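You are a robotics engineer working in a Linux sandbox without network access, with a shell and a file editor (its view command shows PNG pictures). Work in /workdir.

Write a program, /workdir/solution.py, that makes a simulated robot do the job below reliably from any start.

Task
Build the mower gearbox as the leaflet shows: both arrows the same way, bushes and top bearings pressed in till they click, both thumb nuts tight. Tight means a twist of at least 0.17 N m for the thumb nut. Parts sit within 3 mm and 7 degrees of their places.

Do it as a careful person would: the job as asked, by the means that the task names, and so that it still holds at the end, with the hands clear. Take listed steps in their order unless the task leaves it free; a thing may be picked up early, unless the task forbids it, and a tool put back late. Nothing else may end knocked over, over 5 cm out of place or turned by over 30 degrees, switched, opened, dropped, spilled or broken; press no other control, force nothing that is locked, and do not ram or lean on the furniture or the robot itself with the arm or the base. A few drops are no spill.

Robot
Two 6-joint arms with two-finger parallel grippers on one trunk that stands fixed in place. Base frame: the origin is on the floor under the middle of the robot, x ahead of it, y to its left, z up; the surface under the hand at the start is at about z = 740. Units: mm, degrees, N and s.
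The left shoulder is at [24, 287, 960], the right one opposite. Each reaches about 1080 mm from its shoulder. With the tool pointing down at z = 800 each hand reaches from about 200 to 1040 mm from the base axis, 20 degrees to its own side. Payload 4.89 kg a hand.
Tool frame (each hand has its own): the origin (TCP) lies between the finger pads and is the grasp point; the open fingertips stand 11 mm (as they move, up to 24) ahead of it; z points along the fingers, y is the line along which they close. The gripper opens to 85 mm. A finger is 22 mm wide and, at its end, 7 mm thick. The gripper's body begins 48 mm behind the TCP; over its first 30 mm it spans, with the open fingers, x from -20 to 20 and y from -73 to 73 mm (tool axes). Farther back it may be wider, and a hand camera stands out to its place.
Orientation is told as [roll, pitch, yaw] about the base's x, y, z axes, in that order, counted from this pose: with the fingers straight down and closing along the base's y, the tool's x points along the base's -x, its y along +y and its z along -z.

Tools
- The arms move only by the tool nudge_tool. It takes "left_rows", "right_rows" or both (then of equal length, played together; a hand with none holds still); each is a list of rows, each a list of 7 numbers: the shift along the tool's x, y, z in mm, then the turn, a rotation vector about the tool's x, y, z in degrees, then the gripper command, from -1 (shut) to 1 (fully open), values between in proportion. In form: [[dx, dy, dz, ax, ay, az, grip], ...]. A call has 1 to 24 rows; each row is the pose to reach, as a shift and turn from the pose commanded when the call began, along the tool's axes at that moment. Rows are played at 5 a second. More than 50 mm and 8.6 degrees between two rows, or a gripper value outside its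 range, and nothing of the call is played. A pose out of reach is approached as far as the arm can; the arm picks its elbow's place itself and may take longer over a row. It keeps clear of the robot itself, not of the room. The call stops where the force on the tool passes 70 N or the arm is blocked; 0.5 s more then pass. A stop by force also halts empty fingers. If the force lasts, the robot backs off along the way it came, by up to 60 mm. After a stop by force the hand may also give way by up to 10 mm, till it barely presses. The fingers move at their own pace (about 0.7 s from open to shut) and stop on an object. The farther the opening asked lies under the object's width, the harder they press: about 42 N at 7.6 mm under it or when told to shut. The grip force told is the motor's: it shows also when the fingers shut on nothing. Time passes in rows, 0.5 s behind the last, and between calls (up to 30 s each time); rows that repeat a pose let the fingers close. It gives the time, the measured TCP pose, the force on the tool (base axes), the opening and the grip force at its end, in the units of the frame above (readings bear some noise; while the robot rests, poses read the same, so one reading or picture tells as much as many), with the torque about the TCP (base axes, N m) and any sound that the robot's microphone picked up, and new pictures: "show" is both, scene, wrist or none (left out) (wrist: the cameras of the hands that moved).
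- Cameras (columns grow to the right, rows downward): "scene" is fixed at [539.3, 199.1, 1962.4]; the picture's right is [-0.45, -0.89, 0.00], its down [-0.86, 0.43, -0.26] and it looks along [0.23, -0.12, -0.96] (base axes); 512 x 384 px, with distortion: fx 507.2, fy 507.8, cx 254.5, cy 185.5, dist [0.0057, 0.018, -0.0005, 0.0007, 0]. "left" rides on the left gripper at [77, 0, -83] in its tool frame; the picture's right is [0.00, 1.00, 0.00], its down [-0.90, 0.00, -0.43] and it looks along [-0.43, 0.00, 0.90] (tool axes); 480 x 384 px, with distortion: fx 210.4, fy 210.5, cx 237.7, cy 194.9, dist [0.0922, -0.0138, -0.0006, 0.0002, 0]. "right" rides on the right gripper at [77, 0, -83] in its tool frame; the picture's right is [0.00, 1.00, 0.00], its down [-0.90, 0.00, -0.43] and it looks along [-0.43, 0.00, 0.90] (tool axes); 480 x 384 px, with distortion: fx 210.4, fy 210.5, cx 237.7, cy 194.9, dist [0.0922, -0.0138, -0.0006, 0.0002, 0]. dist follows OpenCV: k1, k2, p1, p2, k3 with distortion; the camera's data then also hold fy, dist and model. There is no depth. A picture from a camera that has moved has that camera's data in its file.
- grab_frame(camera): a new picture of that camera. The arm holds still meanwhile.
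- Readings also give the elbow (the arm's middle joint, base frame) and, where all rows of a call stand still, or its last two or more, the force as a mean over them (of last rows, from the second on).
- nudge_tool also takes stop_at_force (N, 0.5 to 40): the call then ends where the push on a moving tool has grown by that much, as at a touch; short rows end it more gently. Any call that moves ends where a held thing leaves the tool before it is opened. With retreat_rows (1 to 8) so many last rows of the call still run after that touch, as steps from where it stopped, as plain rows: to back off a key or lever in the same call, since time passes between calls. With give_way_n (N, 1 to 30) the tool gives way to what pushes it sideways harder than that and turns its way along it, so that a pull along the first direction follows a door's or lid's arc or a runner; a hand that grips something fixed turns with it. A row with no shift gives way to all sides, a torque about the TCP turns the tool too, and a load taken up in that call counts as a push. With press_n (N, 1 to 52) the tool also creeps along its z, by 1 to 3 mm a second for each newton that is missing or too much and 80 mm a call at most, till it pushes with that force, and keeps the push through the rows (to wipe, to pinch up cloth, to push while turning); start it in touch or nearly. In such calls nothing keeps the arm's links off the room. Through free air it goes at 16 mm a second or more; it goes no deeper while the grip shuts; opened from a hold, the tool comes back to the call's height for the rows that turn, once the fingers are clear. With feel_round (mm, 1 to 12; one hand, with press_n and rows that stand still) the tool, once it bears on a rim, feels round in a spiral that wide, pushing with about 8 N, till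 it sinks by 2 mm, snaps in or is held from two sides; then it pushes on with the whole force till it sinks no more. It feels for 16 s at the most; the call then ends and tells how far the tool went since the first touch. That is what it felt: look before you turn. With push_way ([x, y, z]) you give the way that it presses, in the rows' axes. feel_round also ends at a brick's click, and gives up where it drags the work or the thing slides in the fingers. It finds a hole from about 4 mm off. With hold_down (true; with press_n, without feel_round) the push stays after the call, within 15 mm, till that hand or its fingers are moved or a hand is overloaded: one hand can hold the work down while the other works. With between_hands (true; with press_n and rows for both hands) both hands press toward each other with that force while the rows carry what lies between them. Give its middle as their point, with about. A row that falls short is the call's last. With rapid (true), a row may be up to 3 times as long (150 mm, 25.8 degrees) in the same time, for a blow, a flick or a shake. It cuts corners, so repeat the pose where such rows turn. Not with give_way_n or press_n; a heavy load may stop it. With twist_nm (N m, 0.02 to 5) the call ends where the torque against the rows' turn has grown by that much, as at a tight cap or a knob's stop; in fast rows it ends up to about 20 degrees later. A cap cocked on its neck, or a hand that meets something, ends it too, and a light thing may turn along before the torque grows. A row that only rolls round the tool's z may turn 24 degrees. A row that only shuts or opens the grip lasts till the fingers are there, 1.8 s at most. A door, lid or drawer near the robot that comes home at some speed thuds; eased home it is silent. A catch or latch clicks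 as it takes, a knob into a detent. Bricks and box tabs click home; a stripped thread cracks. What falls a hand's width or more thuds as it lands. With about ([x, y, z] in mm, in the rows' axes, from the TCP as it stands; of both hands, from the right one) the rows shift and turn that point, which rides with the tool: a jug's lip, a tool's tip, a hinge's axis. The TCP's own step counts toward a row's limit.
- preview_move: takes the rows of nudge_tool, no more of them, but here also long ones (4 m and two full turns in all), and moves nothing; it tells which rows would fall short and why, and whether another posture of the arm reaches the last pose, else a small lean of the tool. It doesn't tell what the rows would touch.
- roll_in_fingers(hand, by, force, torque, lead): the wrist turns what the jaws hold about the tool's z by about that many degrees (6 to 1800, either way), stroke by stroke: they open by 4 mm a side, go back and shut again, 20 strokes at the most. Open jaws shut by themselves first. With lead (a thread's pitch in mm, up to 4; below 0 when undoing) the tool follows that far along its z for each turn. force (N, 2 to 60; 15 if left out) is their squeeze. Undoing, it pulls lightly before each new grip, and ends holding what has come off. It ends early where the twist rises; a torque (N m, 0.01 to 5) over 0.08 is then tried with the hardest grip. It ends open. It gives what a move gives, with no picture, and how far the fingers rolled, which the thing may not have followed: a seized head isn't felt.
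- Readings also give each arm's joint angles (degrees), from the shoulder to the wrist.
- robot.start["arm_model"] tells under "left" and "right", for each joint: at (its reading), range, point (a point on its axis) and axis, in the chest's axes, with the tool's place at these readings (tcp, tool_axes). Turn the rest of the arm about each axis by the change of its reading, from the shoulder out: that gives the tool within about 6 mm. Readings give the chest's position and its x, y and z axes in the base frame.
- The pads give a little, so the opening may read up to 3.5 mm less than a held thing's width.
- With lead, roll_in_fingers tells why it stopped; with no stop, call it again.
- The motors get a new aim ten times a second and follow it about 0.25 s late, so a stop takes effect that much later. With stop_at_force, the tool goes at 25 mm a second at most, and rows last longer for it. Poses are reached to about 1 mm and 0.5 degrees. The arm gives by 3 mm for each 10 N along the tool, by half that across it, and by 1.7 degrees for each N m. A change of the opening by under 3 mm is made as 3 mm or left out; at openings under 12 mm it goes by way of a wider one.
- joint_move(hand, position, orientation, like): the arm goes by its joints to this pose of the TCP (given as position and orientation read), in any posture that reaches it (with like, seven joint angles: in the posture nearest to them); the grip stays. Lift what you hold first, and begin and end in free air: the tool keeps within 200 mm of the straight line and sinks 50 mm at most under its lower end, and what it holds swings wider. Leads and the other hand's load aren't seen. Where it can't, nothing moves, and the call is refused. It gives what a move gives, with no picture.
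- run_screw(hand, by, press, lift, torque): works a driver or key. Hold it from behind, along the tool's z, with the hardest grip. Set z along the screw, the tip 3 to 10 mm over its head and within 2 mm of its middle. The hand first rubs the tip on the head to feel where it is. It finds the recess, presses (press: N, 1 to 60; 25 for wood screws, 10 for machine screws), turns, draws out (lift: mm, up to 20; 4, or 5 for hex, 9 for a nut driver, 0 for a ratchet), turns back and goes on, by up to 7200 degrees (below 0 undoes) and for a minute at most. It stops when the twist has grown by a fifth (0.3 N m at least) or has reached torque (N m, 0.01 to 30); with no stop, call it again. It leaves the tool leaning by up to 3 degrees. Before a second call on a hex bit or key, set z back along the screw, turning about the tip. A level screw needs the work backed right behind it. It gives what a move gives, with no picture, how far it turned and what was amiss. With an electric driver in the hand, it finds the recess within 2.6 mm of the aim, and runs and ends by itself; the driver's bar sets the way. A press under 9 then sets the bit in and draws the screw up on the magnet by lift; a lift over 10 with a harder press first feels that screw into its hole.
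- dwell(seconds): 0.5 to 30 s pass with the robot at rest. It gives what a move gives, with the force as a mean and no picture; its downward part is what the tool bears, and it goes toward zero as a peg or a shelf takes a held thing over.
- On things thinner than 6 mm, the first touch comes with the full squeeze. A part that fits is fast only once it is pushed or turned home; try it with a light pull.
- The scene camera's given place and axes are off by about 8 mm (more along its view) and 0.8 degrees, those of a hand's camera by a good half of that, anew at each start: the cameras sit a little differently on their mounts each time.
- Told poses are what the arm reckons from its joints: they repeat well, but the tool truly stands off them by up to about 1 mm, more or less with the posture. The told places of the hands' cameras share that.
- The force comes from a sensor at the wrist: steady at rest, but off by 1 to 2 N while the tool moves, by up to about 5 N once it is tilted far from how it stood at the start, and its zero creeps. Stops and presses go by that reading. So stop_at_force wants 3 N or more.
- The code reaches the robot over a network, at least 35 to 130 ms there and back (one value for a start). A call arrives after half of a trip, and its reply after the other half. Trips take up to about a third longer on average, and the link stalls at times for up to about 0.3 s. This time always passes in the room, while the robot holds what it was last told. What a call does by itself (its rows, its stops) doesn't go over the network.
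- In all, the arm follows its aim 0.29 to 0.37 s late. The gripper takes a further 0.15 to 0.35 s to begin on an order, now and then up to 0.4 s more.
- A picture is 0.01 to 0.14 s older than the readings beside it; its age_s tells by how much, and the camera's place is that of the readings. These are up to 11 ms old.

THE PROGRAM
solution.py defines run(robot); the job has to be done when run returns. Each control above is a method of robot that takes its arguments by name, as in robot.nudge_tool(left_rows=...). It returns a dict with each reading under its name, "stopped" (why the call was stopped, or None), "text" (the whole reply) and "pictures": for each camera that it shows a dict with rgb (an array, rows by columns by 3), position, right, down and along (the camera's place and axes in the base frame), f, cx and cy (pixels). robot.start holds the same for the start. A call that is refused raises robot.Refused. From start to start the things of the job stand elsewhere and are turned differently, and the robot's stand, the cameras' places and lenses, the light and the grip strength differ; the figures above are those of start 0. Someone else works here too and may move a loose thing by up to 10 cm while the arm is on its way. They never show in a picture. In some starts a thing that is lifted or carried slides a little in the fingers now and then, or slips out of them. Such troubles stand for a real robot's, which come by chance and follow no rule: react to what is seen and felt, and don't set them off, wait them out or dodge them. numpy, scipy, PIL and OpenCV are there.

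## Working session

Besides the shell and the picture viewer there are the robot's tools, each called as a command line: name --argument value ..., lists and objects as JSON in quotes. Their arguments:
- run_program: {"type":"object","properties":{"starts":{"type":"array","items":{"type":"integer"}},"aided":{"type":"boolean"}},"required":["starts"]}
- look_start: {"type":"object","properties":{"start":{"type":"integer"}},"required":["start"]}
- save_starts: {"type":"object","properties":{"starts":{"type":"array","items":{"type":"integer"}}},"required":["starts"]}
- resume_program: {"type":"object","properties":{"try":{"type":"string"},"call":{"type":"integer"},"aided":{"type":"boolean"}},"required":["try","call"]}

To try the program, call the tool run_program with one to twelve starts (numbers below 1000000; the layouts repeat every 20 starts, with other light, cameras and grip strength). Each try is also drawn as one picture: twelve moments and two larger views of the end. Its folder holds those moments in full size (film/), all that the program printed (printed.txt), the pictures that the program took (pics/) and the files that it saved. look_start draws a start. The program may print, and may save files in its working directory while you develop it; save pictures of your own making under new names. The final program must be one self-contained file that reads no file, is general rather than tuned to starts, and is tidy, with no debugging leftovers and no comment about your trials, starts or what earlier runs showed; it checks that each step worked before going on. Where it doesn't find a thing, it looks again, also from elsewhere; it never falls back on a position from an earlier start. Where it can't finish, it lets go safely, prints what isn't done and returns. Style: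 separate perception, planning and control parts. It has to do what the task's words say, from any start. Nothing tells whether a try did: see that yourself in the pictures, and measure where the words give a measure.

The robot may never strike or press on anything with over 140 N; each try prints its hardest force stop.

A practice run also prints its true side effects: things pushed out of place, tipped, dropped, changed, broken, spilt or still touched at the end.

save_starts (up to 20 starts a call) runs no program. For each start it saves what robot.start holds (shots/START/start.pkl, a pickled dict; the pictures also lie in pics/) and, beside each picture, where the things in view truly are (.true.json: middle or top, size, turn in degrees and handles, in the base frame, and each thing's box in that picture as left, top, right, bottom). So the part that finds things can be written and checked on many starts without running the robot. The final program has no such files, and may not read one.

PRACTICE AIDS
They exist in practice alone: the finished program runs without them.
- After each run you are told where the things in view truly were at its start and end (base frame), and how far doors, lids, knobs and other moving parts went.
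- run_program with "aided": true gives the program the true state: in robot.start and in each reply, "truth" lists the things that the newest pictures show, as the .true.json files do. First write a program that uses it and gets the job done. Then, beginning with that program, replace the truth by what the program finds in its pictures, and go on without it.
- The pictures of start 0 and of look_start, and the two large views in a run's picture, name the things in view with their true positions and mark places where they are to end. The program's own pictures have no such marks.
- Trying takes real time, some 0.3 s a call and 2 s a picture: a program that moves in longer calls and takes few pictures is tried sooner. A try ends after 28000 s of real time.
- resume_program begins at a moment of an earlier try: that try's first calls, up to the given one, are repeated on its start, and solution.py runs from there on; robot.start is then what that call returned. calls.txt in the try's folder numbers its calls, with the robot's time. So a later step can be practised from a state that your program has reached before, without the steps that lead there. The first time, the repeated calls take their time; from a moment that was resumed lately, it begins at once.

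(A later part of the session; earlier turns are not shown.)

```bash
cd /workdir; cat src/16_strays.py src/22_scene.py
```

```text
# ----------------------------------------------------------------------------------------------
# Perception: parts that have been dropped or moved
# ----------------------------------------------------------------------------------------------

TINTS = {'steel': (-0.45, 0.89), 'bronze': (0.73, -0.68), 'brass': (0.0, -1.0)}


class Ground:
    """Where a stray part can be: on the bench or on what stands there, or upright in one of its perches."""

    def __init__(self, base, supports, leaflet, perches, others, disproved):
        self.base, self.leaflet, self.perches, self.others, self.disproved = base, leaflet, perches, others, disproved
        self.studs = np.array([base.point(along) for along in STUDS])
        supports = supports[np.linalg.norm(supports[:, None, :2] - self.studs[:, :2], axis=2).min(1) > 4.5]
        self.heights, self.tree = np.r_[supports[:, 2], BENCH_Z], cKDTree(supports[:, :2])

    def under(self, points):
        nearest = self.tree.query(points[:, :2], 8, distance_upper_bound=5.0)[1]
        return np.c_[points[:, :2], self.heights[nearest].max(1)]

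    def gap(self, point):
        return self.tree.query(point[:2])[0]

    def free(self, part):
        at_stud = part.kind not in (DOWEL, NUT) and min(apart(part.foot, stud) for stud in self.studs) < 9
        at_leaflet = np.linalg.norm((self.leaflet - part.foot)[:, :2], axis=1).min(initial=99) < 15
        return not (at_stud or at_leaflet) and all(np.linalg.norm(part.middle - other.middle) > 9 for other in self.others)

    def distrust(self, part):
        """Marks against a sighting: the fingers have not found a part like it, or it may be the base's grey flange."""
        on_flange = beside(part.foot, self.base, BASE_HALF) < 2 and beside(part.foot, self.base, COVER_HALF) > 0
        return 0.12 * sum(alike(part, other) for other in self.disproved) + 0.25 * (on_flange and abs(part.tilt - 90) < 8)


def alike(a, b):
    agreement = a.axes[:, 2] @ b.axes[:, 2]
    return a.kind is b.kind and np.linalg.norm(a.foot - b.foot) < 6 and (abs(agreement) if a.kind.alike_both_ways else agreement) > 0.8


def tint(metal, hues):
    """How far colours are off the wood's, towards a metal's: from about 0 to 1."""
    return np.clip(hues @ np.float32(TINTS[metal]) / 0.35, -0.3, 1)


@lru_cache(maxsize=8)
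def picture_tint(view, metal):
    return tint(metal, view.hues(np.indices(view.rgb.shape[1::-1]).T).astype(np.float32))


@lru_cache
def tinted_tiers(kind, standing):
    """The rims of the tiers that show a part's colour. The side of a standing shaft only mirrors the wood."""
    tiers = ((kind.height - 3, kind.height, kind.radius),) if standing and kind in SHAFTS else kind.cores + kind.walls
    return np.array([np.concatenate([Outline.circle((0, 0, z), radius, count=20).points for z in (bottom, top)]) for bottom, top, radius in tiers])


def stands_out(view, part, shifts):
    """For each shift of a part, how well its silhouette matches a patch of its colour in the picture (up to 1)."""
    rims = tinted_tiers(part.kind, part.tilt == 0) @ part.axes.T + part.origin
    hulls, middle = view.project(rims), rims.mean((0, 1))
    margin = 2 + round(4 * view.focus[0] / np.linalg.norm(middle - view.eye))
    corner = np.floor(np.min(hulls, (0, 1))) - margin
    size = np.ceil(np.max(hulls, (0, 1)) - corner).astype(int) + margin + 1
    cover = np.zeros(size[::-1] * 3, np.uint8)
    for hull in hulls:
        cv2.fillConvexPoly(cover, cv2.convexHull(np.round(3 * (hull - corner) + 1).astype(np.int32)), 255)
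    cover = cv2.GaussianBlur(cv2.resize(cover, size, interpolation=cv2.INTER_AREA), (0, 0), 1.0)
    cells = np.argwhere(cv2.distanceTransform((cover < 128).view(np.uint8), cv2.DIST_L2, 3).T < margin)
    cells = cells[view.clear(cells + corner)][::1 + len(cells) * len(shifts) // 100000]
    inside = cover.T[tuple(cells.T)] / 255
    if (inside > 0.5).sum() < 8:
        return np.zeros(len(shifts))
    pixels = cells + corner + (view.project(middle + shifts) - view.project(middle))[:, None]
    tints = view.sample(picture_tint(view, part.kind.metal), pixels)
    return tints @ (inside - inside.mean()) / len(inside) / np.sqrt((inside.var() + 1e-6) * (tints.var(1) + 0.02))


def weigh(views, part, shifts, blur):
    """The shift of a part that suits the pictures best, by its edges and its silhouette alike."""
    edges, extent = 0.0, 1
    for view in views:
        outline = part.outline(view.eye)
        edges += match(view, outline, shifts, blur)
        extent += max(view.sees(outline.points).sum(), 0.75 * len(outline.points))
    scores = edges / extent + np.mean([stands_out(view, part, shifts) for view in views], 0)
    return Sighting(replace(part, foot=part.foot + shifts[scores.argmax()]), edges[scores.argmax()] / extent, scores.max(), extent)


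def rough_sightings(views, kind, tile, ground):
    """For each way that a part can lie on a square of places, where it suits the pictures. The best come first."""
    middle, feet = tile.mean(0), ground.under(tile)
    reach, step = np.ptp(tile[:, 0]), min(20.0, 600.0 / kind.height)
    sightings = [weigh(views, part, level_grid(1, 1.0), 1.5) for part in ground.perches if apart(part.foot, middle) < reach]
    for tilt in kind.rests:
        propped = kind in SHAFTS and tilt % 90
        if not propped or ground.gap(middle) < kind.height / 2 + reach / 2:
            yaws = np.arange(0, 180 if kind.alike_both_ways and tilt == 90 else 360, step) if tilt % 180 else [0.0]
            sightings += [weigh(views, Part(kind, middle, yaw, tilt), (tile if propped else feet) - middle, 1.5) for yaw in yaws]
    return sorted((sighting for sighting in sightings if ground.free(sighting.part)), key=lambda sighting: -sighting.score)


def settle(views, part, ground):
    """Brings a part's place, and its tilt unless it stands, to where they suit the pictures best."""
    kind = part.kind
    angle = 60 / (kind.height + kind.radius)
    for step in (2.0, 1.0, 1.0, 0.5):
        turns, rises = ([(0, 0), (2, 0), (-2, 0), (0, 1), (0, -1)], (-0.5, 0, 0.5)) if part.tilt % 180 else ([(0, 0)], (0,))
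        trials = [Part(kind, part.middle - kind.depth(part.tilt + tilt) * UP, part.yaw + yaw, part.tilt + tilt) for yaw, tilt in np.multiply(turns, angle * step)]
        shifts = np.concatenate([level_grid(step, step / 2) + rise * step * UP for rise in rises])
        best = max((weigh(views, trial, shifts, 0.8) for trial in trials), key=lambda sighting: sighting.score)
        part = best.part
    part.foot[2] = max(part.foot[2], BENCH_Z)
    best.score -= ground.distrust(part) + 0.3 * (len(views) < 2) + 0.5 * (not ground.free(part))
    return best


def find_strays(views, kind, last, ground):
    """Searches pictures for a part that was last known to be at a place. Gives the likeliest sightings first."""
    level = BENCH_Z + min(kind.radius, kind.height / 2)
    specks = Chart(views, partial(tint, kind.metal), level, 7 + 2 * int(kind.radius / 3)).peaks(60)
    specks = [speck for speck in specks if all(apart(speck, other.foot) > other.kind.radius for other in ground.others)]
    tiles = [speck + level_grid(6 + max(kind.radius, kind.height / 2) / 2, 2.0) for speck in specks[:14]]
    tiles += [np.r_[last[:2], BENCH_Z] + shift + level_grid(18, 2.0) for shift in level_grid(36, 36)]
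    sightings, found = [], []
    for tile in tiles:
        if near := views_on(views, tile.mean(0) + 10 * UP, 4):
            sightings += [settle(near, rough.part, ground) for rough in rough_sightings(near, kind, tile, ground)[:1]]
    for sighting in sorted(sightings, key=lambda sighting: 0.0005 * min(apart(sighting.part.foot, last), 400) - sighting.score):
        if sighting.score > 0.6 and all(apart(sighting.part.foot, other.part.foot) > 10 for other in found):
            found.append(sighting)
    return found


def examine(views, guess, ground):
    """Tells from close pictures how a part lies near a guess.

    Of two ways to lie that fit about equally, the one that explains more edges wins, or else standing upright.
    """
    kind, views, chosen = guess.kind, views_on(views, guess.middle, 4), []
    if not views:
        return Sighting(guess, 0.0, 0.0)
    for rough in rough_sightings(views, kind, np.r_[guess.foot[:2], BENCH_Z] + level_grid(9, 1.5), ground):
        rivals = [part for part in chosen if part.tilt == rough.part.tilt]
        if len(rivals) < 2 and not any(alike(rough.part, part) for part in rivals):
            chosen.append(rough.part)
    sightings = [settle(views, part, ground) for part in chosen + [guess]]
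    most, steadiness = max(sighting.extent for sighting in sightings), 0.1 if kind.cores else 0.03
    return max(sightings, key=lambda each: each.score + (each.agreement - 0.3) * (each.extent / most - 1) + steadiness * (each.part.tilt == 0))
def line(start, goal, step, turn=8.0):
    """Evenly spaced poses from just after start up to goal."""
    shift, swing, lean = goal.position - start.position, goal.yaw - start.yaw, goal.tilt - start.tilt
    count = int(np.ceil(max(np.linalg.norm(shift) / step, np.hypot(swing, lean) / turn, 1e-6)))
    return [Pose(start.position + shift * t, start.yaw + swing * t, start.tilt + lean * t) for t in np.arange(1, count + 1) / count]


def prism(half, corner, top, bottom=0.0):
    """Points on the top and the walls of an upright block with rounded corners."""
    half = np.array(half, float)
    grid = np.stack(np.meshgrid(*(np.linspace(-h, h, int(h / 3) + 2) for h in half), indexing='ij'), -1)
    core = np.clip(grid, corner - half, half - corner)
    grid = core + (grid - core) * corner / np.maximum(np.linalg.norm(grid - core, axis=-1, keepdims=True), corner)
    rim = np.concatenate([grid[0], grid[-1], grid[1:-1, 0], grid[1:-1, -1]])
    layers = [np.insert(grid.reshape(-1, 2), 2, top, 1)] + [np.insert(rim, 2, z, 1) for z in np.arange(top - 7, bottom, -7)]
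    return np.concatenate(layers)


def column(radius, top, bottom=0.0):
    return prism((radius, radius), radius, top, bottom)


def part_points(part):
    kind = part.kind
    if part.tilt % 180 == 0 or kind in RINGS:
        points = np.concatenate([column(radius, top, bottom) for bottom, top, radius in kind.tiers])
    else:
        points = np.arange(0, kind.height + 1, 4)[:, None, None] * UP + column(kind.radius, 0)
    return points.reshape(-1, 3) @ part.axes.T + part.origin


BODY = BODY_MIDDLE * heading(0)
STUD_POINTS = np.concatenate([column(4, STUD_TOP) + along * heading(0) for along in STUDS])
BASE_POINTS = np.r_[prism(BASE_HALF, 12, FLANGE_TOP) + BODY, prism(COVER_HALF, 25, DECK_TOP, FLANGE_TOP) + BODY, STUD_POINTS]
COVER_POINTS = np.r_[prism(COVER_HALF, 25, COVER_SHOULDER), prism((106, 21), 14, COVER_TOP, COVER_SHOULDER)] + BODY
RACK_POINTS = prism(RACK_HALF, 1, RACK_TOP)


@dataclass
class Scene:
    """What is known of the bench: where things stand and how far the gearbox is built."""
    base: Frame = None
    cover: Frame = None           # as long as it is loose
    rack: Frame = None
    leaflet: tuple = None
    loose: list = field(default_factory=list)
    filled: list = field(default_factory=list)
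    covered: bool = False
    doubted: list = field(default_factory=list)    # BASE, COVER and parts, where they have to be found again
    felt: list = field(default_factory=list)       # places where the hand has met something unseen
    suspected: list = field(default_factory=list)  # the places where a part that is searched for may be
    disproved: list = field(default_factory=list)  # parts that the fingers did not find as they had been seen

    def gearbox_outline(self, eye):
        return gearbox_outline(eye, self.filled, self.covered)

    def in_seat(self, seat):
        return Part(seat.kind, self.base.point(seat.along, 0, seat.height))

    def parts(self, *left_out):
        return [part for part in self.loose if part not in left_out] + [self.in_seat(seat) for seat in self.filled]

    def leaflet_points(self):
        if not self.leaflet:
            return np.zeros((0, 3))
        right, left = self.leaflet
        along = (left - right) / apart(left, right)
        edge = right + np.arange(-20, apart(left, right) + 20, 10)[:, None] * along
        return np.concatenate([edge + z * (UP + 0.42 * np.cross(along, UP)) for z in np.arange(0, 270, 12)])

    def obstacles(self, *left_out):
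        """Points on everything that the hand must not hit."""
        points = [self.leaflet_points()] + [part_points(part) for part in self.parts(*left_out) + self.suspected]
        points += [column(2, place[2] - BENCH_Z) + np.r_[place[:2], BENCH_Z] for place in self.felt]
        if self.rack:
            points.append(self.rack.world(RACK_POINTS))
        if self.base and BASE not in left_out:
            points.append(self.base.world(np.r_[BASE_POINTS, COVER_POINTS + DECK_TOP * UP] if self.covered else BASE_POINTS))
        if self.cover and COVER not in left_out:
            points.append(self.cover.world(COVER_POINTS))
        return np.concatenate(points)

    def ground(self, part):
        """Where this part can have got to."""
        points = replace(self, loose=[], suspected=[], leaflet=None, felt=[], filled=[seat for seat in self.filled if seat.kind not in SHAFTS]).obstacles()
        perches = [Part(part.kind, self.base.point(seat.along, 0, height)) for seat in SEATS if seat.kind is part.kind and seat not in self.filled
                   for height in np.arange(seat.height, seat.height + 13, 2.0)]
        if self.rack and part.kind in SHAFTS:
            perches += [Part(part.kind, self.rack.point(x, 0, RACK_FLOOR)) for x in RACK_HOLES]
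        return Ground(self.base, points, self.leaflet_points(), perches, self.parts(part), self.disproved)

    def move_rack(self, rack):
        for part in self.loose:
            if part.kind in SHAFTS and not part.tilt and min(apart(part.foot, self.rack.point(x)) for x in RACK_HOLES) < 8:
                part.foot = rack.world(self.rack.local(part.foot))
        self.rack = rack

    def missing(self, kinds=RINGS):
        """One entry for each part that is neither built in nor known to be on the bench."""
        return [kind for kind in kinds for _ in range(kind.count - sum(thing.kind is kind for thing in self.loose + self.filled))]

    def news(self, places):
        """Those of the places seen where no part is known to stand."""
        bodies = [(frame, half) for frame, half in ((self.base, BASE_HALF), (self.cover, COVER_HALF)) if frame]
        return [place for place in places if all(beside(place[0].part.foot, *body) > 3 for body in bodies)
                and all(apart(place[0].part.foot, part.foot) > 10 for part in self.loose)]

    def add_missing(self, places):
        self.loose += [sighting.part for sighting in identify(self.news(places), self.missing())]

    def note_moved(self, places):
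        """Takes in parts that a picture shows in a new place and no longer in their old one."""
        unseen = [part for part in self.loose if all(apart(place[0].part.foot, part.foot) > 10 for place in places)]
        for best, *_ in self.news(places):
            near = [part for part in unseen if part.kind is best.part.kind and not part.tilt and apart(part.foot, best.part.foot) < 115]
            if near and best.agreement > 0.6:
                part = min(near, key=lambda part: apart(part.foot, best.part.foot))
                unseen.remove(part)
                part.foot = best.part.foot

    def disprove(self, part):
        self.doubted.append(part)
        self.disproved.append(replace(part))

    def lose(self, kind, place, yaw=0.0):
        """Notes that a thing has left the hand or its seat there, so that it is looked for."""
        place = np.r_[place[:2], BENCH_Z]
        if kind is COVER:
            self.cover = Frame(place - BODY_MIDDLE * heading(yaw), yaw)
            self.doubted.append(COVER)
        else:
            self.loose.append(Part(kind, place))
            self.doubted.append(self.loose[-1])


@dataclass(frozen=True)
class Hold:
    """How a thing sits in the hand."""
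    kind: Shape
    width: float
    middle: np.ndarray    # the thing's middle in the tool's frame
    tilt: float           # the tool's tilt where the thing is taken or set down
    lean: float = 0.0     # the thing's own tilt there
    slack: float = 4.5    # how much narrower it may turn out to be
    play: float = 8.0     # the gap between it and each open finger

    @property
    def opening(self):
        return min(self.width + 2 * self.play, FULL_OPENING)

    @property
    def tips(self):
        """How high the fingertips' lowest corner is over the thing's foot."""
        cos, sin, _ = heading(self.tilt)
        x, _, z = self.middle
        return self.kind.depth(self.lean) + x * sin - PAD_HALF * abs(sin) - (fingertip_lead(self.width) - z) * cos

    @property
    def hover(self):
        """The rise that brings the fingertips well over the thing."""
        return self.kind.top(self.lean) - self.tips + 13

    @property
    def box(self):
        half = np.array([COVER_HALF[0] if self.kind is COVER else self.kind.radius, self.kind.radius, self.kind.height / 2])
        return np.array([np.c_[-half, half]])

    def pose(self, foot, yaw):
        turned = Pose(foot + self.kind.depth(self.lean) * UP, yaw, self.tilt)
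        return turned.moved(-turned.axes @ self.middle)

    def turned(self, angle):
        return replace(self, tilt=self.tilt - angle, lean=self.lean - angle)

    def slid(self, along):
        """The hold that lies so much farther towards the thing's top."""
        return replace(self, middle=self.middle - along * attitude(0.0, self.lean)[:, 2] @ Pose(UP, 0.0, self.tilt).axes)


def upright_hold(kind, tilt, height=None):
    """The hold on a standing thing. A leaning finger is set so that its lowest corner ends at the height."""
    aside = np.clip(tilt / 4, -5, 5)
    tips = (height or kind.grip_height) + (PAD_HALF - abs(aside)) * abs(heading(tilt)[1])
    middle = np.array([aside, 0, fingertip_lead(2 * kind.tiers[-1][2])]) + Pose(UP, 0.0, tilt).axes[2] * (kind.height / 2 - tips)
    return Hold(kind, 2 * kind.tiers[-1][2], middle, tilt)


@lru_cache(maxsize=None)
def turning_hold(kind, tilt, lean, turn):
    """The hold across a fallen part's widest tier that grips most of it, even if the part lies a little off.

    The fingertips stay clear of the floor; a part that is only laid on its side may then drop by a few mm.
    Gives None if there is no such hold.
    """
    bottom, top, radius = max(kind.tiers, key=lambda tier: tier[2])
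    lead = fingertip_lead(2 * radius)
    middles = level_grid(30, 0.5)[:, [0, 2, 1]] + (lead - 10) * UP
    holds = Hold(kind, 2 * radius, middles.T, tilt, lean)
    before, after = holds.tips, holds.turned(turn).tips
    clear = (before > 0.7) & (after > (-0.5 if lean == turn else -6))
    middles, before, after = middles[clear], before[clear], after[clear]
    to_tool, gripped = Pose(UP, 0.0, tilt).axes, []
    line = (np.linspace(bottom + 0.5, top - 0.5, 40) - kind.height / 2)[:, None] * attitude(0.0, lean)[:, 2]
    for off in (-1.2, 1.2):
        x, _, z = (middles + ((line + off * heading(0)) @ to_tool)[:, None]).T
        gripped.append((top - bottom - 1) * ((np.abs(x) < PAD_HALF) & (z < lead) & (z > lead - PAD_LENGTH)).mean(1))
    gripped = np.min(gripped, 0)
    scores = np.minimum(gripped, 12) + 0.2 * (np.minimum(before, 4) + np.minimum(after, 3)) - 0.03 * np.linalg.norm(middles - (lead - 8) * UP, axis=1)
    scores[gripped < 3.5] = -np.inf
    return replace(holds, middle=middles[scores.argmax()]) if np.isfinite(scores).any() else None


def gap_to_boxes(points, boxes):
    out = np.maximum(np.maximum(boxes[:, :, 0] - points[:, None], points[:, None] - boxes[:, :, 1]), 0)
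    return np.sqrt((out * out).sum(2).min(initial=1e6))


def room(reach, poses, opening, obstacles, hold=None, least=-1.0, floor=BENCH_Z):
    """How near the wrist, the hand and its load come to the obstacles and the floor. The count ends once that is under least."""
    hand, gap = np.array([box for each in np.atleast_1d(opening) for box in hand_boxes(each)]), 40.0
    for pose in poses:
        solids = [(hand, pose.position, pose.axes)]
        if hold:
            solids.append((hold.box, pose.position + pose.axes @ hold.middle, attitude(pose.yaw, pose.tilt - hold.tilt + hold.lean)))
        for boxes, place, axes in solids:
            lowest = place[2] + (boxes * axes[2][:, None]).min(2).sum(1).min()
            near = obstacles[obstacles[:, 2] > lowest - gap]
            near = near[np.abs(near[:, :2] - place[:2]).max(1) < 200]
            gap = min(gap, lowest - floor, gap_to_boxes((near - place) @ axes, boxes))
        joints = reach.wrist(pose)
        joints = np.r_[joints, (joints[1:] + joints[:-1]) / 2]
        near = obstacles[obstacles[:, 2] > joints[:, 2].min() - WRIST_RADIUS - gap]
        gap = min(gap, np.linalg.norm(near[:, None] - joints, axis=2).min(initial=1e3) - WRIST_RADIUS, joints[:, 2].min() - WRIST_RADIUS - BENCH_Z)
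        if gap < least:
            break
    return gap


def room_to_descend(reach, hold, foot, yaw, obstacles):
    """The room for the open hand on its way straight down to a thing; below 0 if the arm does not reach it so."""
    pose = hold.pose(foot, yaw)
    if not (reach.holds(pose) and reach.holds(pose.raised(max(hold.hover, 34)))):
        return -1.0
    higher = obstacles[obstacles[:, 2] > foot[2] + hold.tips - 0.8]
    return room(reach, [pose.raised(rise) for rise in (0, 12, 25, 40, 60)], hold.opening, higher, least=3, floor=0)
```

```bash
cd /workdir; cat src/24_plans.py src/38_scout.py
```

```text
# ----------------------------------------------------------------------------------------------
# Planning: routes, looks, grasps and places
# ----------------------------------------------------------------------------------------------

TILTS = (0, -10, -19, -28, -36, -44)
STEEPEST_MOUNT = 20
LEAST_TILT, MOST_TILT = -52, 38


def plan_route(reach, start, goal, openings, obstacles):
    """The lowest clear way up, across and down for an empty hand. Gives the three legs as lists of poses, or None."""
    goal, routes = reach.unwound(goal), []
    for height in max(start.position[2], goal.position[2]) + np.arange(0, 240, 12):
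        corners = [start, start.at_height(height), goal.at_height(height), goal]
        legs = [[reach.nearest(pose) for pose in line(a, b, step, 19)] for a, b, step in zip(corners, corners[1:], (40, 65, 35))]
        poses = [start] + sum(legs, [])
        aside = [pose for a, b in zip(poses, poses[1:]) for pose in line(a, b, 12, 7)
                 if all(apart(pose.position, end.position) + abs(pose.yaw - end.yaw) + abs(pose.tilt - end.tilt) > 3 for end in (start, goal))]
        routes.append((room(reach, aside, openings, obstacles, least=6), legs))
        if routes[-1][0] >= 14:
            break
    gap, legs = max(routes, key=lambda route: route[0])
    return legs if gap >= 6 else None


def plan_carry(reach, start, goal, hold, obstacles):
    """Like plan_route, for a loaded hand. The way is slow and keeps low, so that a part that slips out stays on the bench."""
    goal, levels = reach.unwound(goal), min(start.position[2], goal.position[2]) + np.arange(0, 300, 10)
    track = [start] + line(start, goal.at_height(start.position[2]), 18, 10)
    needed = np.array([next((z for z in levels if room(reach, [reach.nearest(pose.at_height(z))], hold.width, obstacles, hold, floor=BENCH_Z + 18) >= 14), np.nan)
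                       for pose in track])
    needed[[0, -1]] = np.maximum(needed[[0, -1]], [start.position[2], goal.position[2]])
    if np.isnan(needed).any():
        return None
    steps = np.abs(np.subtract.outer(*2 * [np.arange(len(track))]))
    across = [pose.at_height(z) for pose, z in zip(track, (needed - 22 * np.maximum(steps - 1, 0)).max(1))]
    return [[reach.nearest(pose) for pose in leg] for leg in (line(start, across[0], 20), across[1:], line(across[-1], goal, 20))]


def plan_look(reach, target, yaw, tilt, distances, opening, obstacles, slants=(-6, 0, 9, 18), free_sight=False):
    """A pose so turned whose camera sees the target as squarely and nearly as may be. Gives its cost and the pose."""
    options = sorted((abs(slant + tilt) + 0.2 * (distance - distances[0]), distance, slant) for distance in distances for slant in slants)
    higher = obstacles[obstacles[:, 2] > target[2] + 8] - target
    higher = higher[np.hypot(higher[:, 0], higher[:, 1]) > 14]
    for cost, distance, slant in options:
        pose = sighting(target, distance, yaw, tilt, slant)
        if reach.holds(pose) and room(reach, [pose], opening, obstacles) >= 14:
            way = (pose.position + pose.axes @ EYE_IN_TOOL - target) / distance
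            if not free_sight or np.linalg.norm(np.cross(higher, way), axis=1).min(initial=99) > 12:
                return cost, pose
    return None


def plan_overviews(arms, target, obstacles, close=False):
    """Arms and poses for pictures round a point, the best one first and the others from other sides."""
    distances, slants = ((150, 175, 200), (25, 34)) if close else ((220, 260), (18, 30))
    options = []
    for arm, turn, tilt in itertools.product(arms, np.arange(-160, 161, 20), (0, -15, -30, -44)):
        look = plan_look(arm.reach, target, arm.reach.azimuth(target) + turn, tilt, distances, FULL_OPENING, obstacles, slants=slants, free_sight=close)
        if look and look[1].position[2] > BENCH_Z + 55:
            eye = look[1].position + look[1].axes @ EYE_IN_TOOL
            distance = np.linalg.norm(eye - target)
            options.append((0.3 * abs(tilt) + 0.2 * distance + 25 * arm.parked, arm, look[1], (eye - target) / distance))
    chosen = []
    while options and len(chosen) < 3:
        def cost(option):
            return option[0] - 120 * min([0.65] + [np.linalg.norm(option[3] - other[3]) for other in chosen])

        chosen.append(options.pop(int(np.argmin([cost(option) for option in options]))))
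    return [(arm, pose) for _, arm, pose, _ in sorted(chosen, key=lambda option: (option[1].parked, option[1].reach.unwound(option[2]).yaw))]


@dataclass
class Grasp:
    """A way to take a thing: with which arm, how, and from where to look at it first."""
    cost: float
    arm: object
    hold: Hold
    yaw: float
    look: Pose = None
    along: float = BODY_MIDDLE    # where the base or the cover is taken
    turn: float = 0.0             # how far a fallen part is then turned towards upright


def cheapest(grasps):
    return min(filter(None, grasps), key=lambda grasp: grasp.cost, default=None)


def effort(arm, yaw, gap):
    return 4 * max(14 - gap, 0) + 0.04 * abs(yaw - arm.pose.yaw) + 10 * arm.parked


def plan_grasp(arms, part, holds, obstacles, usable=lambda arm, hold: True):
    """The best grasp of a standing part, with the first of the holds that its place allows."""
    top = part.foot + part.kind.height * UP
    for hold in holds:
        grasps = []
        for arm in arms:
            yaws = arm.reach.azimuth(part.foot) + np.arange(-165, 166, 15)
            gaps = [(yaw, gap) for yaw in yaws if (gap := room_to_descend(arm.reach, hold, part.foot, yaw, obstacles)) >= 4]
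            for yaw, gap in gaps if gaps and usable(arm, hold) else []:
                look = (plan_look(arm.reach, top, yaw, hold.tilt, (135, 160, 190), hold.opening, obstacles, free_sight=True)
                        or plan_look(arm.reach, top, yaw, hold.tilt, (220,), hold.opening, obstacles))
                if look:
                    grasps.append(Grasp(abs(hold.tilt) + look[0] + effort(arm, yaw, gap), arm, hold, yaw, look[1]))
        if grasps:
            return cheapest(grasps)
    return None


def square_grasps(part, turning):
    """The holds across a fallen part's axis, each with the tool's yaw, the turn towards upright that it allows, and a cost."""
    kind = part.kind
    ways = [(part.yaw, part.tilt), (part.yaw + 180, -part.tilt)]
    if kind.alike_both_ways:
        ways += [(part.yaw + 180, 180 - part.tilt), (part.yaw, part.tilt - 180)]
    if part.tilt == 180:
        ways = itertools.product(np.arange(0, 360, 20), (180, -180))
    for yaw, lean in ways:
        turn = float(np.clip(lean, -90, 90)) * turning
        alongs = (0, 15, 28) if kind in SHAFTS and abs(lean) < 93 else (0,)
        for tilt in np.unique(np.linspace(LEAST_TILT + max(turn, 0), MOST_TILT + min(turn, 0), 7).round()):
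            hold = turning_hold(kind, tilt, round(lean, 1), round(turn, 1))
            for along in alongs if hold else ():
                yield hold.slid(along), yaw, turn, 0.5 * (abs(tilt) + abs(tilt - turn) + abs(lean - turn) + along)


def rough_grasps(part):
    """The holds that are not square to a fallen part's axis: the fingers push it straight as they shut."""
    kind = part.kind
    for askew, tilt in itertools.product(np.arange(7.5, 360, 7.5), TILTS):
        cos, sin, _ = np.abs(heading(askew))
        width = 2 * kind.radius * (cos if kind in RINGS else 1 / max(cos, 0.1)) + min(kind.height, 30) * sin
        if width < 72 and (kind in RINGS or sin < 0.6):
            hold = Hold(kind, width, np.array([np.clip(tilt / 3, -9, 9), 0, 0]), tilt, part.tilt, width - 8)
            yield replace(hold, middle=hold.middle + Pose(UP, 0.0, tilt).axes[2] * (hold.tips - 1.8)), part.yaw + askew, 0.0, abs(tilt) + 60 * sin


def best_with_room(arms, part, options, obstacles, plays=(8.0, 4.0)):
    grasps = []
    for (hold, yaw, turn, cost), arm in itertools.product(options, arms):
        for play in plays:
            gap = room_to_descend(arm.reach, replace(hold, play=play), part.foot, yaw, obstacles)
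            if gap >= 3:
                grasps.append(Grasp(cost + effort(arm, yaw, gap) + 8 * (8 - play), arm, replace(hold, play=play), yaw, turn=turn))
                break
    return cheapest(grasps)


def plan_turn(arms, part, obstacles):
    """A grasp of a fallen part with which it can be turned towards upright, or at least be carried to a better place."""
    options = square_grasps(part, True), square_grasps(part, False), rough_grasps(part)
    return next(filter(None, (best_with_room(arms, part, each, obstacles) for each in options)), None)


def plan_mount(reach, scene, seat, hold, part):
    """The tool's yaw for putting a part into its seat, and the pose from which to measure the gearbox first."""
    base, options = scene.base, []
    obstacles, others, foot = scene.obstacles(), scene.obstacles(part), base.point(seat.along, 0, seat.height)
    on_axis = np.linalg.norm((others - foot)[:, :2], axis=1) < 5.5
    thinned = np.where(on_axis[:, None], others * UP + foot * [1, 1, 0], others) - 3 * UP
    target = base.point(0.6 * seat.along, 0, DECK_TOP + scene.covered * COVER_TOP)
    for turn in np.arange(0, 360, 15):
        yaw, askew = base.yaw + turn, abs((turn + 90) % 180 - 90)
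        swings = (0, -16, 16) if seat.teeth else (0,)
        if all(reach.holds(hold.pose(foot + rise * UP, yaw + swing)) for swing in swings for rise in (0, seat.entries[0] - seat.height + 10)):
            gap = room_to_descend(reach, hold, foot, yaw, thinned)
            look = gap >= 4 and plan_look(reach, target, yaw, hold.tilt, (185, 210, 235, 260, 290), hold.opening, obstacles, (0, 8, 16))
            if look:
                options.append((0.3 * askew + look[0] + 4 * max(12 - gap, 0), yaw, look[1]))
    return min(options, key=lambda option: option[0])[1:] if options else None


def plan_press(arms, scene, seat):
    """The first of the arms that can press on a part upright, its yaw, and a pose from which to measure the gearbox."""
    base, obstacles = scene.base, scene.obstacles()
    over = base.point(seat.along, 0, seat.height + seat.kind.height + 60)
    for arm in arms:
        poses = [arm.reach.unwound(Pose(over, base.yaw + turn)) for turn in (0, 180)]
        for pose in sorted(poses, key=lambda pose: abs(pose.yaw - arm.pose.yaw)):
            if arm.reach.holds(pose, 18):
                target = base.point(0.6 * seat.along, 0, DECK_TOP + scene.covered * COVER_TOP)
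                look = plan_look(arm.reach, target, pose.yaw, 0, (185, 210, 240, 270), 32, obstacles, slants=(0, 8, 16, 24))
                if look:
                    return arm, pose.yaw, look[1]
    return None


def plan_set_down(arm, scene, takers, banned=None):
    """A free spot for the part in the hand, where one of the takers reaches it well. Gives the spot and the tool's yaw."""
    obstacles, hold = scene.obstacles(), replace(arm.hold, play=8.0)

    def can_be_turned_up(spot, yaw):
        laid = Part(hold.kind, spot, yaw, hold.lean)
        return not hold.lean or all(best_with_room(takers, laid, square_grasps(replace(laid, yaw=yaw + off), True), obstacles, (12.0,)) for off in (0, -15, 15))

    spots = np.array([(x, y, BENCH_Z) for x in np.arange(BENCH_FRONT + 50, 900, 12) for y in np.arange(-570, 571, 12)])
    gaps = cKDTree(obstacles[:, :2]).query(spots[:, :2])[0] - hold.kind.radius
    tall = cKDTree(obstacles[obstacles[:, 2] > BENCH_Z + 40, :2]).query(spots[:, :2])[0]
    allowed = ~banned(spots, hold.kind.radius) if banned else True
    may_fall = hold.lean != 0 or hold.kind in SHAFTS
    for spacing in (60, 45, 26) if may_fall else (26,):
        free = allowed & (gaps > spacing) & (tall > spacing + 45) & (spots[:, 0] > BENCH_FRONT + 2 * spacing - 10)
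        for spot in sorted(spots[free], key=lambda spot: apart(spot, arm.position) + 1.5 * max(BENCH_FRONT + 120 - spot[0], 0)):
            if any(taker.reach.solve(Pose(spot + 120 * UP))[0] >= 32 + 20 * may_fall for taker in takers):
                for yaw in sorted(arm.reach.azimuth(spot) + np.arange(-160, 161, 20), key=lambda yaw: abs(yaw - arm.pose.yaw)):
                    if room_to_descend(arm.reach, hold, spot, yaw, obstacles) >= 7 and can_be_turned_up(spot, yaw):
                        return spot, yaw
    return None


def swept_gap(points, frame, half, shift):
    """How near a sliding body comes to each point."""
    return np.min([beside(points - t * shift, frame, half) for t in np.linspace(0, 1, 2 + int(np.linalg.norm(shift) / 12))], 0)


def plan_slides(frame, half, suits, fixed, movable):
    """Shifts that bring the base or the cover to a place that suits, the easiest first, each with the parts in its way."""
    fixed = fixed[beside(fixed, frame, half) < 330]
    fixed = fixed[np.unique(np.round(fixed[:, :2] / 5), axis=0, return_index=True)[1]]
    feet, radii = np.array([part.foot for part in movable]).reshape(-1, 3), np.array([part.kind.radius for part in movable])
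    fixed_gap, loose_gap = np.minimum(beside(fixed, frame, half) - 2, 12), np.minimum(beside(feet, frame, half) - radii - 1, 12)
    slides = []
    for shift in level_grid(260, 10):
        moved = frame.moved(shift)
        front = min(moved.point(BODY_MIDDLE + x, y)[0] for x in (-half[0], half[0]) for y in (-half[1], half[1]))
        if front > BENCH_FRONT + 10 and (beside(fixed, moved, half) > 22).all() and suits(moved):
            if (swept_gap(fixed, frame, half, shift) >= fixed_gap).all():
                blocking = (swept_gap(feet, frame, half, shift) - radii < loose_gap) | (beside(feet, moved, half) - radii < 16)
                slides.append((100 * blocking.sum() + np.linalg.norm(shift), shift, list(itertools.compress(movable, blocking))))
    return [slide[1:] for slide in sorted(slides, key=lambda slide: slide[0])]


def builders(arms, base, bend):
    """The arms that reach both studs with the tool upright."""
    poses = [Pose(base.point(along, 0, STUD_TOP + 45)) for along in STUDS]
    return [arm for arm in arms if all(arm.reach.solve(pose)[0] >= bend for pose in poses)]


def plan_body_grasp(arms, body, frame, alongs, steepest, obstacles, usable):
    """The best grasp across the base or the cover, at one of these places along it."""
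    top = frame.point(BODY_MIDDLE, 0, body.height)
    for tilt in (tilt for tilt in (0, -8, 8, -16, 16, -24, -32, -40) if abs(tilt) <= steepest):
        hold, grasps = upright_hold(body, tilt), []
        for arm, along, yaw in itertools.product(arms, alongs, (frame.yaw, frame.yaw + 180)):
            gap = room_to_descend(arm.reach, hold, frame.point(along), yaw, obstacles)
            if gap >= 5 and usable(arm, hold, frame.point(along), yaw):
                look = plan_look(arm.reach, top, yaw, tilt, (200, 230, 260), hold.opening, obstacles, slants=(-4, 4, 12, 20))
                grasps.append(Grasp((look[0] if look else 40) + 0.3 * abs(along - BODY_MIDDLE) + 3 * max(12 - gap, 0), arm, hold, yaw, look and look[1], along))
        for grasp in sorted(grasps, key=lambda grasp: grasp.cost):
            looks = [grasp.look] if grasp.look else [pose for _, pose in plan_overviews([grasp.arm], top, obstacles)]
            if looks:
                return replace(grasp, look=looks[0])
    return None


def survey_poses(arm, shift):
    """Three rows of poses from which a hand's camera sees its half of the bench."""
    ys = np.array((590, 410, 230, 50) if arm.outward > 0 else (-560, -390, -220, -60)) + shift[1]

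    def facing_out(x, y, z, tilt):
        return eye_at([x + shift[0], y, z], arm.reach.azimuth(np.array([x - 40.0, y, 900])) + 160 * arm.outward, tilt)

    poses = [eye_at([685 + shift[0], y, 990], 0, -10) for y in ys]
    poses += [facing_out(810, y, 990, -12) for y in ys[::-1]] + [facing_out(930, y, 1015, -28) for y in ys]
    return [arm.reach.nearest(pose, 20) for pose in poses]


def calibration_poses(arm, target):
    """Poses that show the base from all round, so that the camera's mount can be told from the base's place."""
    poses = []
    for roll, side in ((155, -1), (155, 1), (80, 1), (80, -1), (0, -1), (0, 1), (-80, 1), (-80, -1), (-155, -1), (-155, 1)):
        yaw = arm.reach.azimuth(target) + arm.outward * roll
        pose = sighting(target, 230, yaw, -20 if abs(roll) > 100 else 0, 22).moved(70 * side * heading(yaw + 90))
        poses.append(arm.reach.nearest(pose.at_height(max(pose.position[2], 884)), 22))
    return poses


# ----------------------------------------------------------------------------------------------
# Control: looking
# ----------------------------------------------------------------------------------------------

SURVEY_SHIFTS = ((0, 0), (40, -80), (-35, 60))


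class Scout:
    """Looks for things with the hands' cameras and keeps the scene up to date."""

    def __init__(self, crew):
        self.crew, self.scene, self.arms = crew, crew.scene, crew.arms
        self.shifts, self.measured_by = itertools.cycle(SURVEY_SHIFTS), None

    def survey(self):
        """Pictures of the whole bench, from other places each time."""
        shift, views = next(self.shifts), []
        for arm in self.arms[::-1]:
            own = [self.crew.look_from(arm, pose, FULL_OPENING) for pose in survey_poses(arm, shift)]
            if not arm.camera.wood.any():
                learn_wood(own)
            views += own
        return views

    def views_round(self, point):
        return [self.crew.look_from(arm, pose, FULL_OPENING) for arm, pose in plan_overviews(self.arms, point, self.scene.obstacles())]

    def close_ups(self, guess):
        looks = plan_overviews(self.arms, guess.middle, self.scene.obstacles(), close=True)
        return [self.crew.look_from(arm, pose, FULL_OPENING) for arm, pose in looks]

    def widening_looks(self, place):
        """Sets of pictures: first of a place, then of the whole bench."""
        for look in (partial(self.views_round, place + 20 * UP), self.survey) * 2:
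            if views := look():
                yield views

    def take_stock(self):
        """Finds the base, learns the cameras' mounts on it, and then finds everything else."""
        scene, views = self.scene, self.survey()
        base = find_body(views, base_outline, greyness, 12, BASE_HALF, (-12.0, -6.0, 0.0, 6.0, 12.0))
        if base is None:
            raise Setback('the base is not in sight')
        for arm in self.arms:
            own = [self.crew.look_from(arm, pose) for pose in calibration_poses(arm, np.r_[base.point(BODY_MIDDLE)[:2], BENCH_Z + DECK_TOP])]
            base = calibrate(own, base)
            if base is None:
                raise Setback(f'the {arm.side} camera gives no steady place for the base')
            views += own
        for view in views:
            view.mount(view.camera.error)
        scene.base, scene.leaflet = base, find_leaflet(views, base)
        self.add_missing(views)
        for _ in range(2):
            if scene.missing() or not scene.cover or not scene.rack:
                self.add_missing(self.survey())

    def add_missing(self, views):
        scene = self.scene
        scene.cover = scene.cover or find_body(views, cover_outline, redness, COVER_SHOULDER, COVER_HALF)
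        if not scene.rack and (rack := find_rack(views)):
            scene.rack = rack
            scene.loose += [Part(seat.kind, rack.point(x, 0, RACK_FLOOR)) for x, seat in zip(RACK_HOLES, SHAFT_SEATS)]
        scene.add_missing(find_rings(views))

    def confirm_part(self, part, grasp):
        """Measures a standing part from close by, and takes in what has changed round it."""
        view = self.crew.look_from(grasp.arm, grasp.look, grasp.hold.opening)
        foot = locate_part(view, part.kind, part.foot, 8)
        if foot is None:
            self.scene.doubted.append(part)
            raise Setback(f'the {part.kind.name} is not where it was')
        part.foot = foot
        self.scene.note_moved(find_rings([view]))

    def measure(self, body, arm, pose, opening=None):
        """Measures the base or the cover with this arm's camera."""
        scene, view = self.scene, self.crew.look_from(arm, pose, opening)
        frame = track_body(view, *((scene.gearbox_outline, scene.base) if body is BASE else (cover_outline, scene.cover)))
        if frame is None:
            scene.doubted.append(body)
            raise Setback(f'the {body.name} is not where it was')
        setattr(scene, body.name, frame)
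        if body is BASE:
            self.measured_by = arm
        return frame

    def settle_doubts(self):
        """Finds again whatever has been missed or dropped."""
        doubted = self.scene.doubted
        while doubted:
            thing = doubted[0]
            search = self.search_part if isinstance(thing, Part) else self.search_body
            search(thing)
            doubted[:] = [other for other in doubted if other is not thing]

    def search_body(self, body):
        scene = self.scene
        if body is COVER:
            signs = cover_outline, redness, COVER_SHOULDER, COVER_HALF, (0.0, 9.0, 18.0)
        elif scene.covered:
            signs = scene.gearbox_outline, redness, DECK_TOP + COVER_SHOULDER, COVER_HALF
        else:
            signs = scene.gearbox_outline, greyness, 12, BASE_HALF
        last = getattr(scene, body.name) or scene.base
        for views in self.widening_looks(last.place):
            if frame := find_body(views, *signs):
                raised = frame.place[2] > BENCH_Z + 4
                setattr(scene, body.name, frame if raised else Frame(np.r_[frame.place[:2], BENCH_Z], frame.yaw))
                self.measured_by = None
                return
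        raise Unfinished(f'the {body.name} cannot be found')

    def search_part(self, part):
        """Finds a part that may have moved or fallen over, and how it lies. The longer it takes, the less sure a sighting need be."""
        scene, found = self.scene, []
        for sure, views in zip((1.05, 0.85, 0.75, 0.65), self.widening_looks(part.foot)):
            if part.kind in SHAFTS and scene.rack:
                scene.move_rack(track_rack(views, scene.rack) or scene.rack)
            ground = scene.ground(part)
            guesses = [guess.part for guess in find_strays(views, part.kind, part.foot, ground)]
            scene.suspected = guesses[:4] + ground.perches * (part.kind in SHAFTS)
            for guess in [guess for guess in guesses if not any(alike(guess, each.part) for each in found)][:2]:
                close = self.close_ups(guess)
                found.append(examine(close if len(close) > 1 else close + views, guess, ground))
                if found[-1].score > 1.05:
                    break
            best = max(found, key=lambda sighting: sighting.score, default=None)
            if best and best.score > sure:
                part.foot, part.yaw, part.tilt, scene.suspected = best.part.foot, best.part.yaw, best.part.tilt, []
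                return
        scene.loose.remove(part)
        raise Unfinished(f'the {part.kind.name} cannot be found')
```

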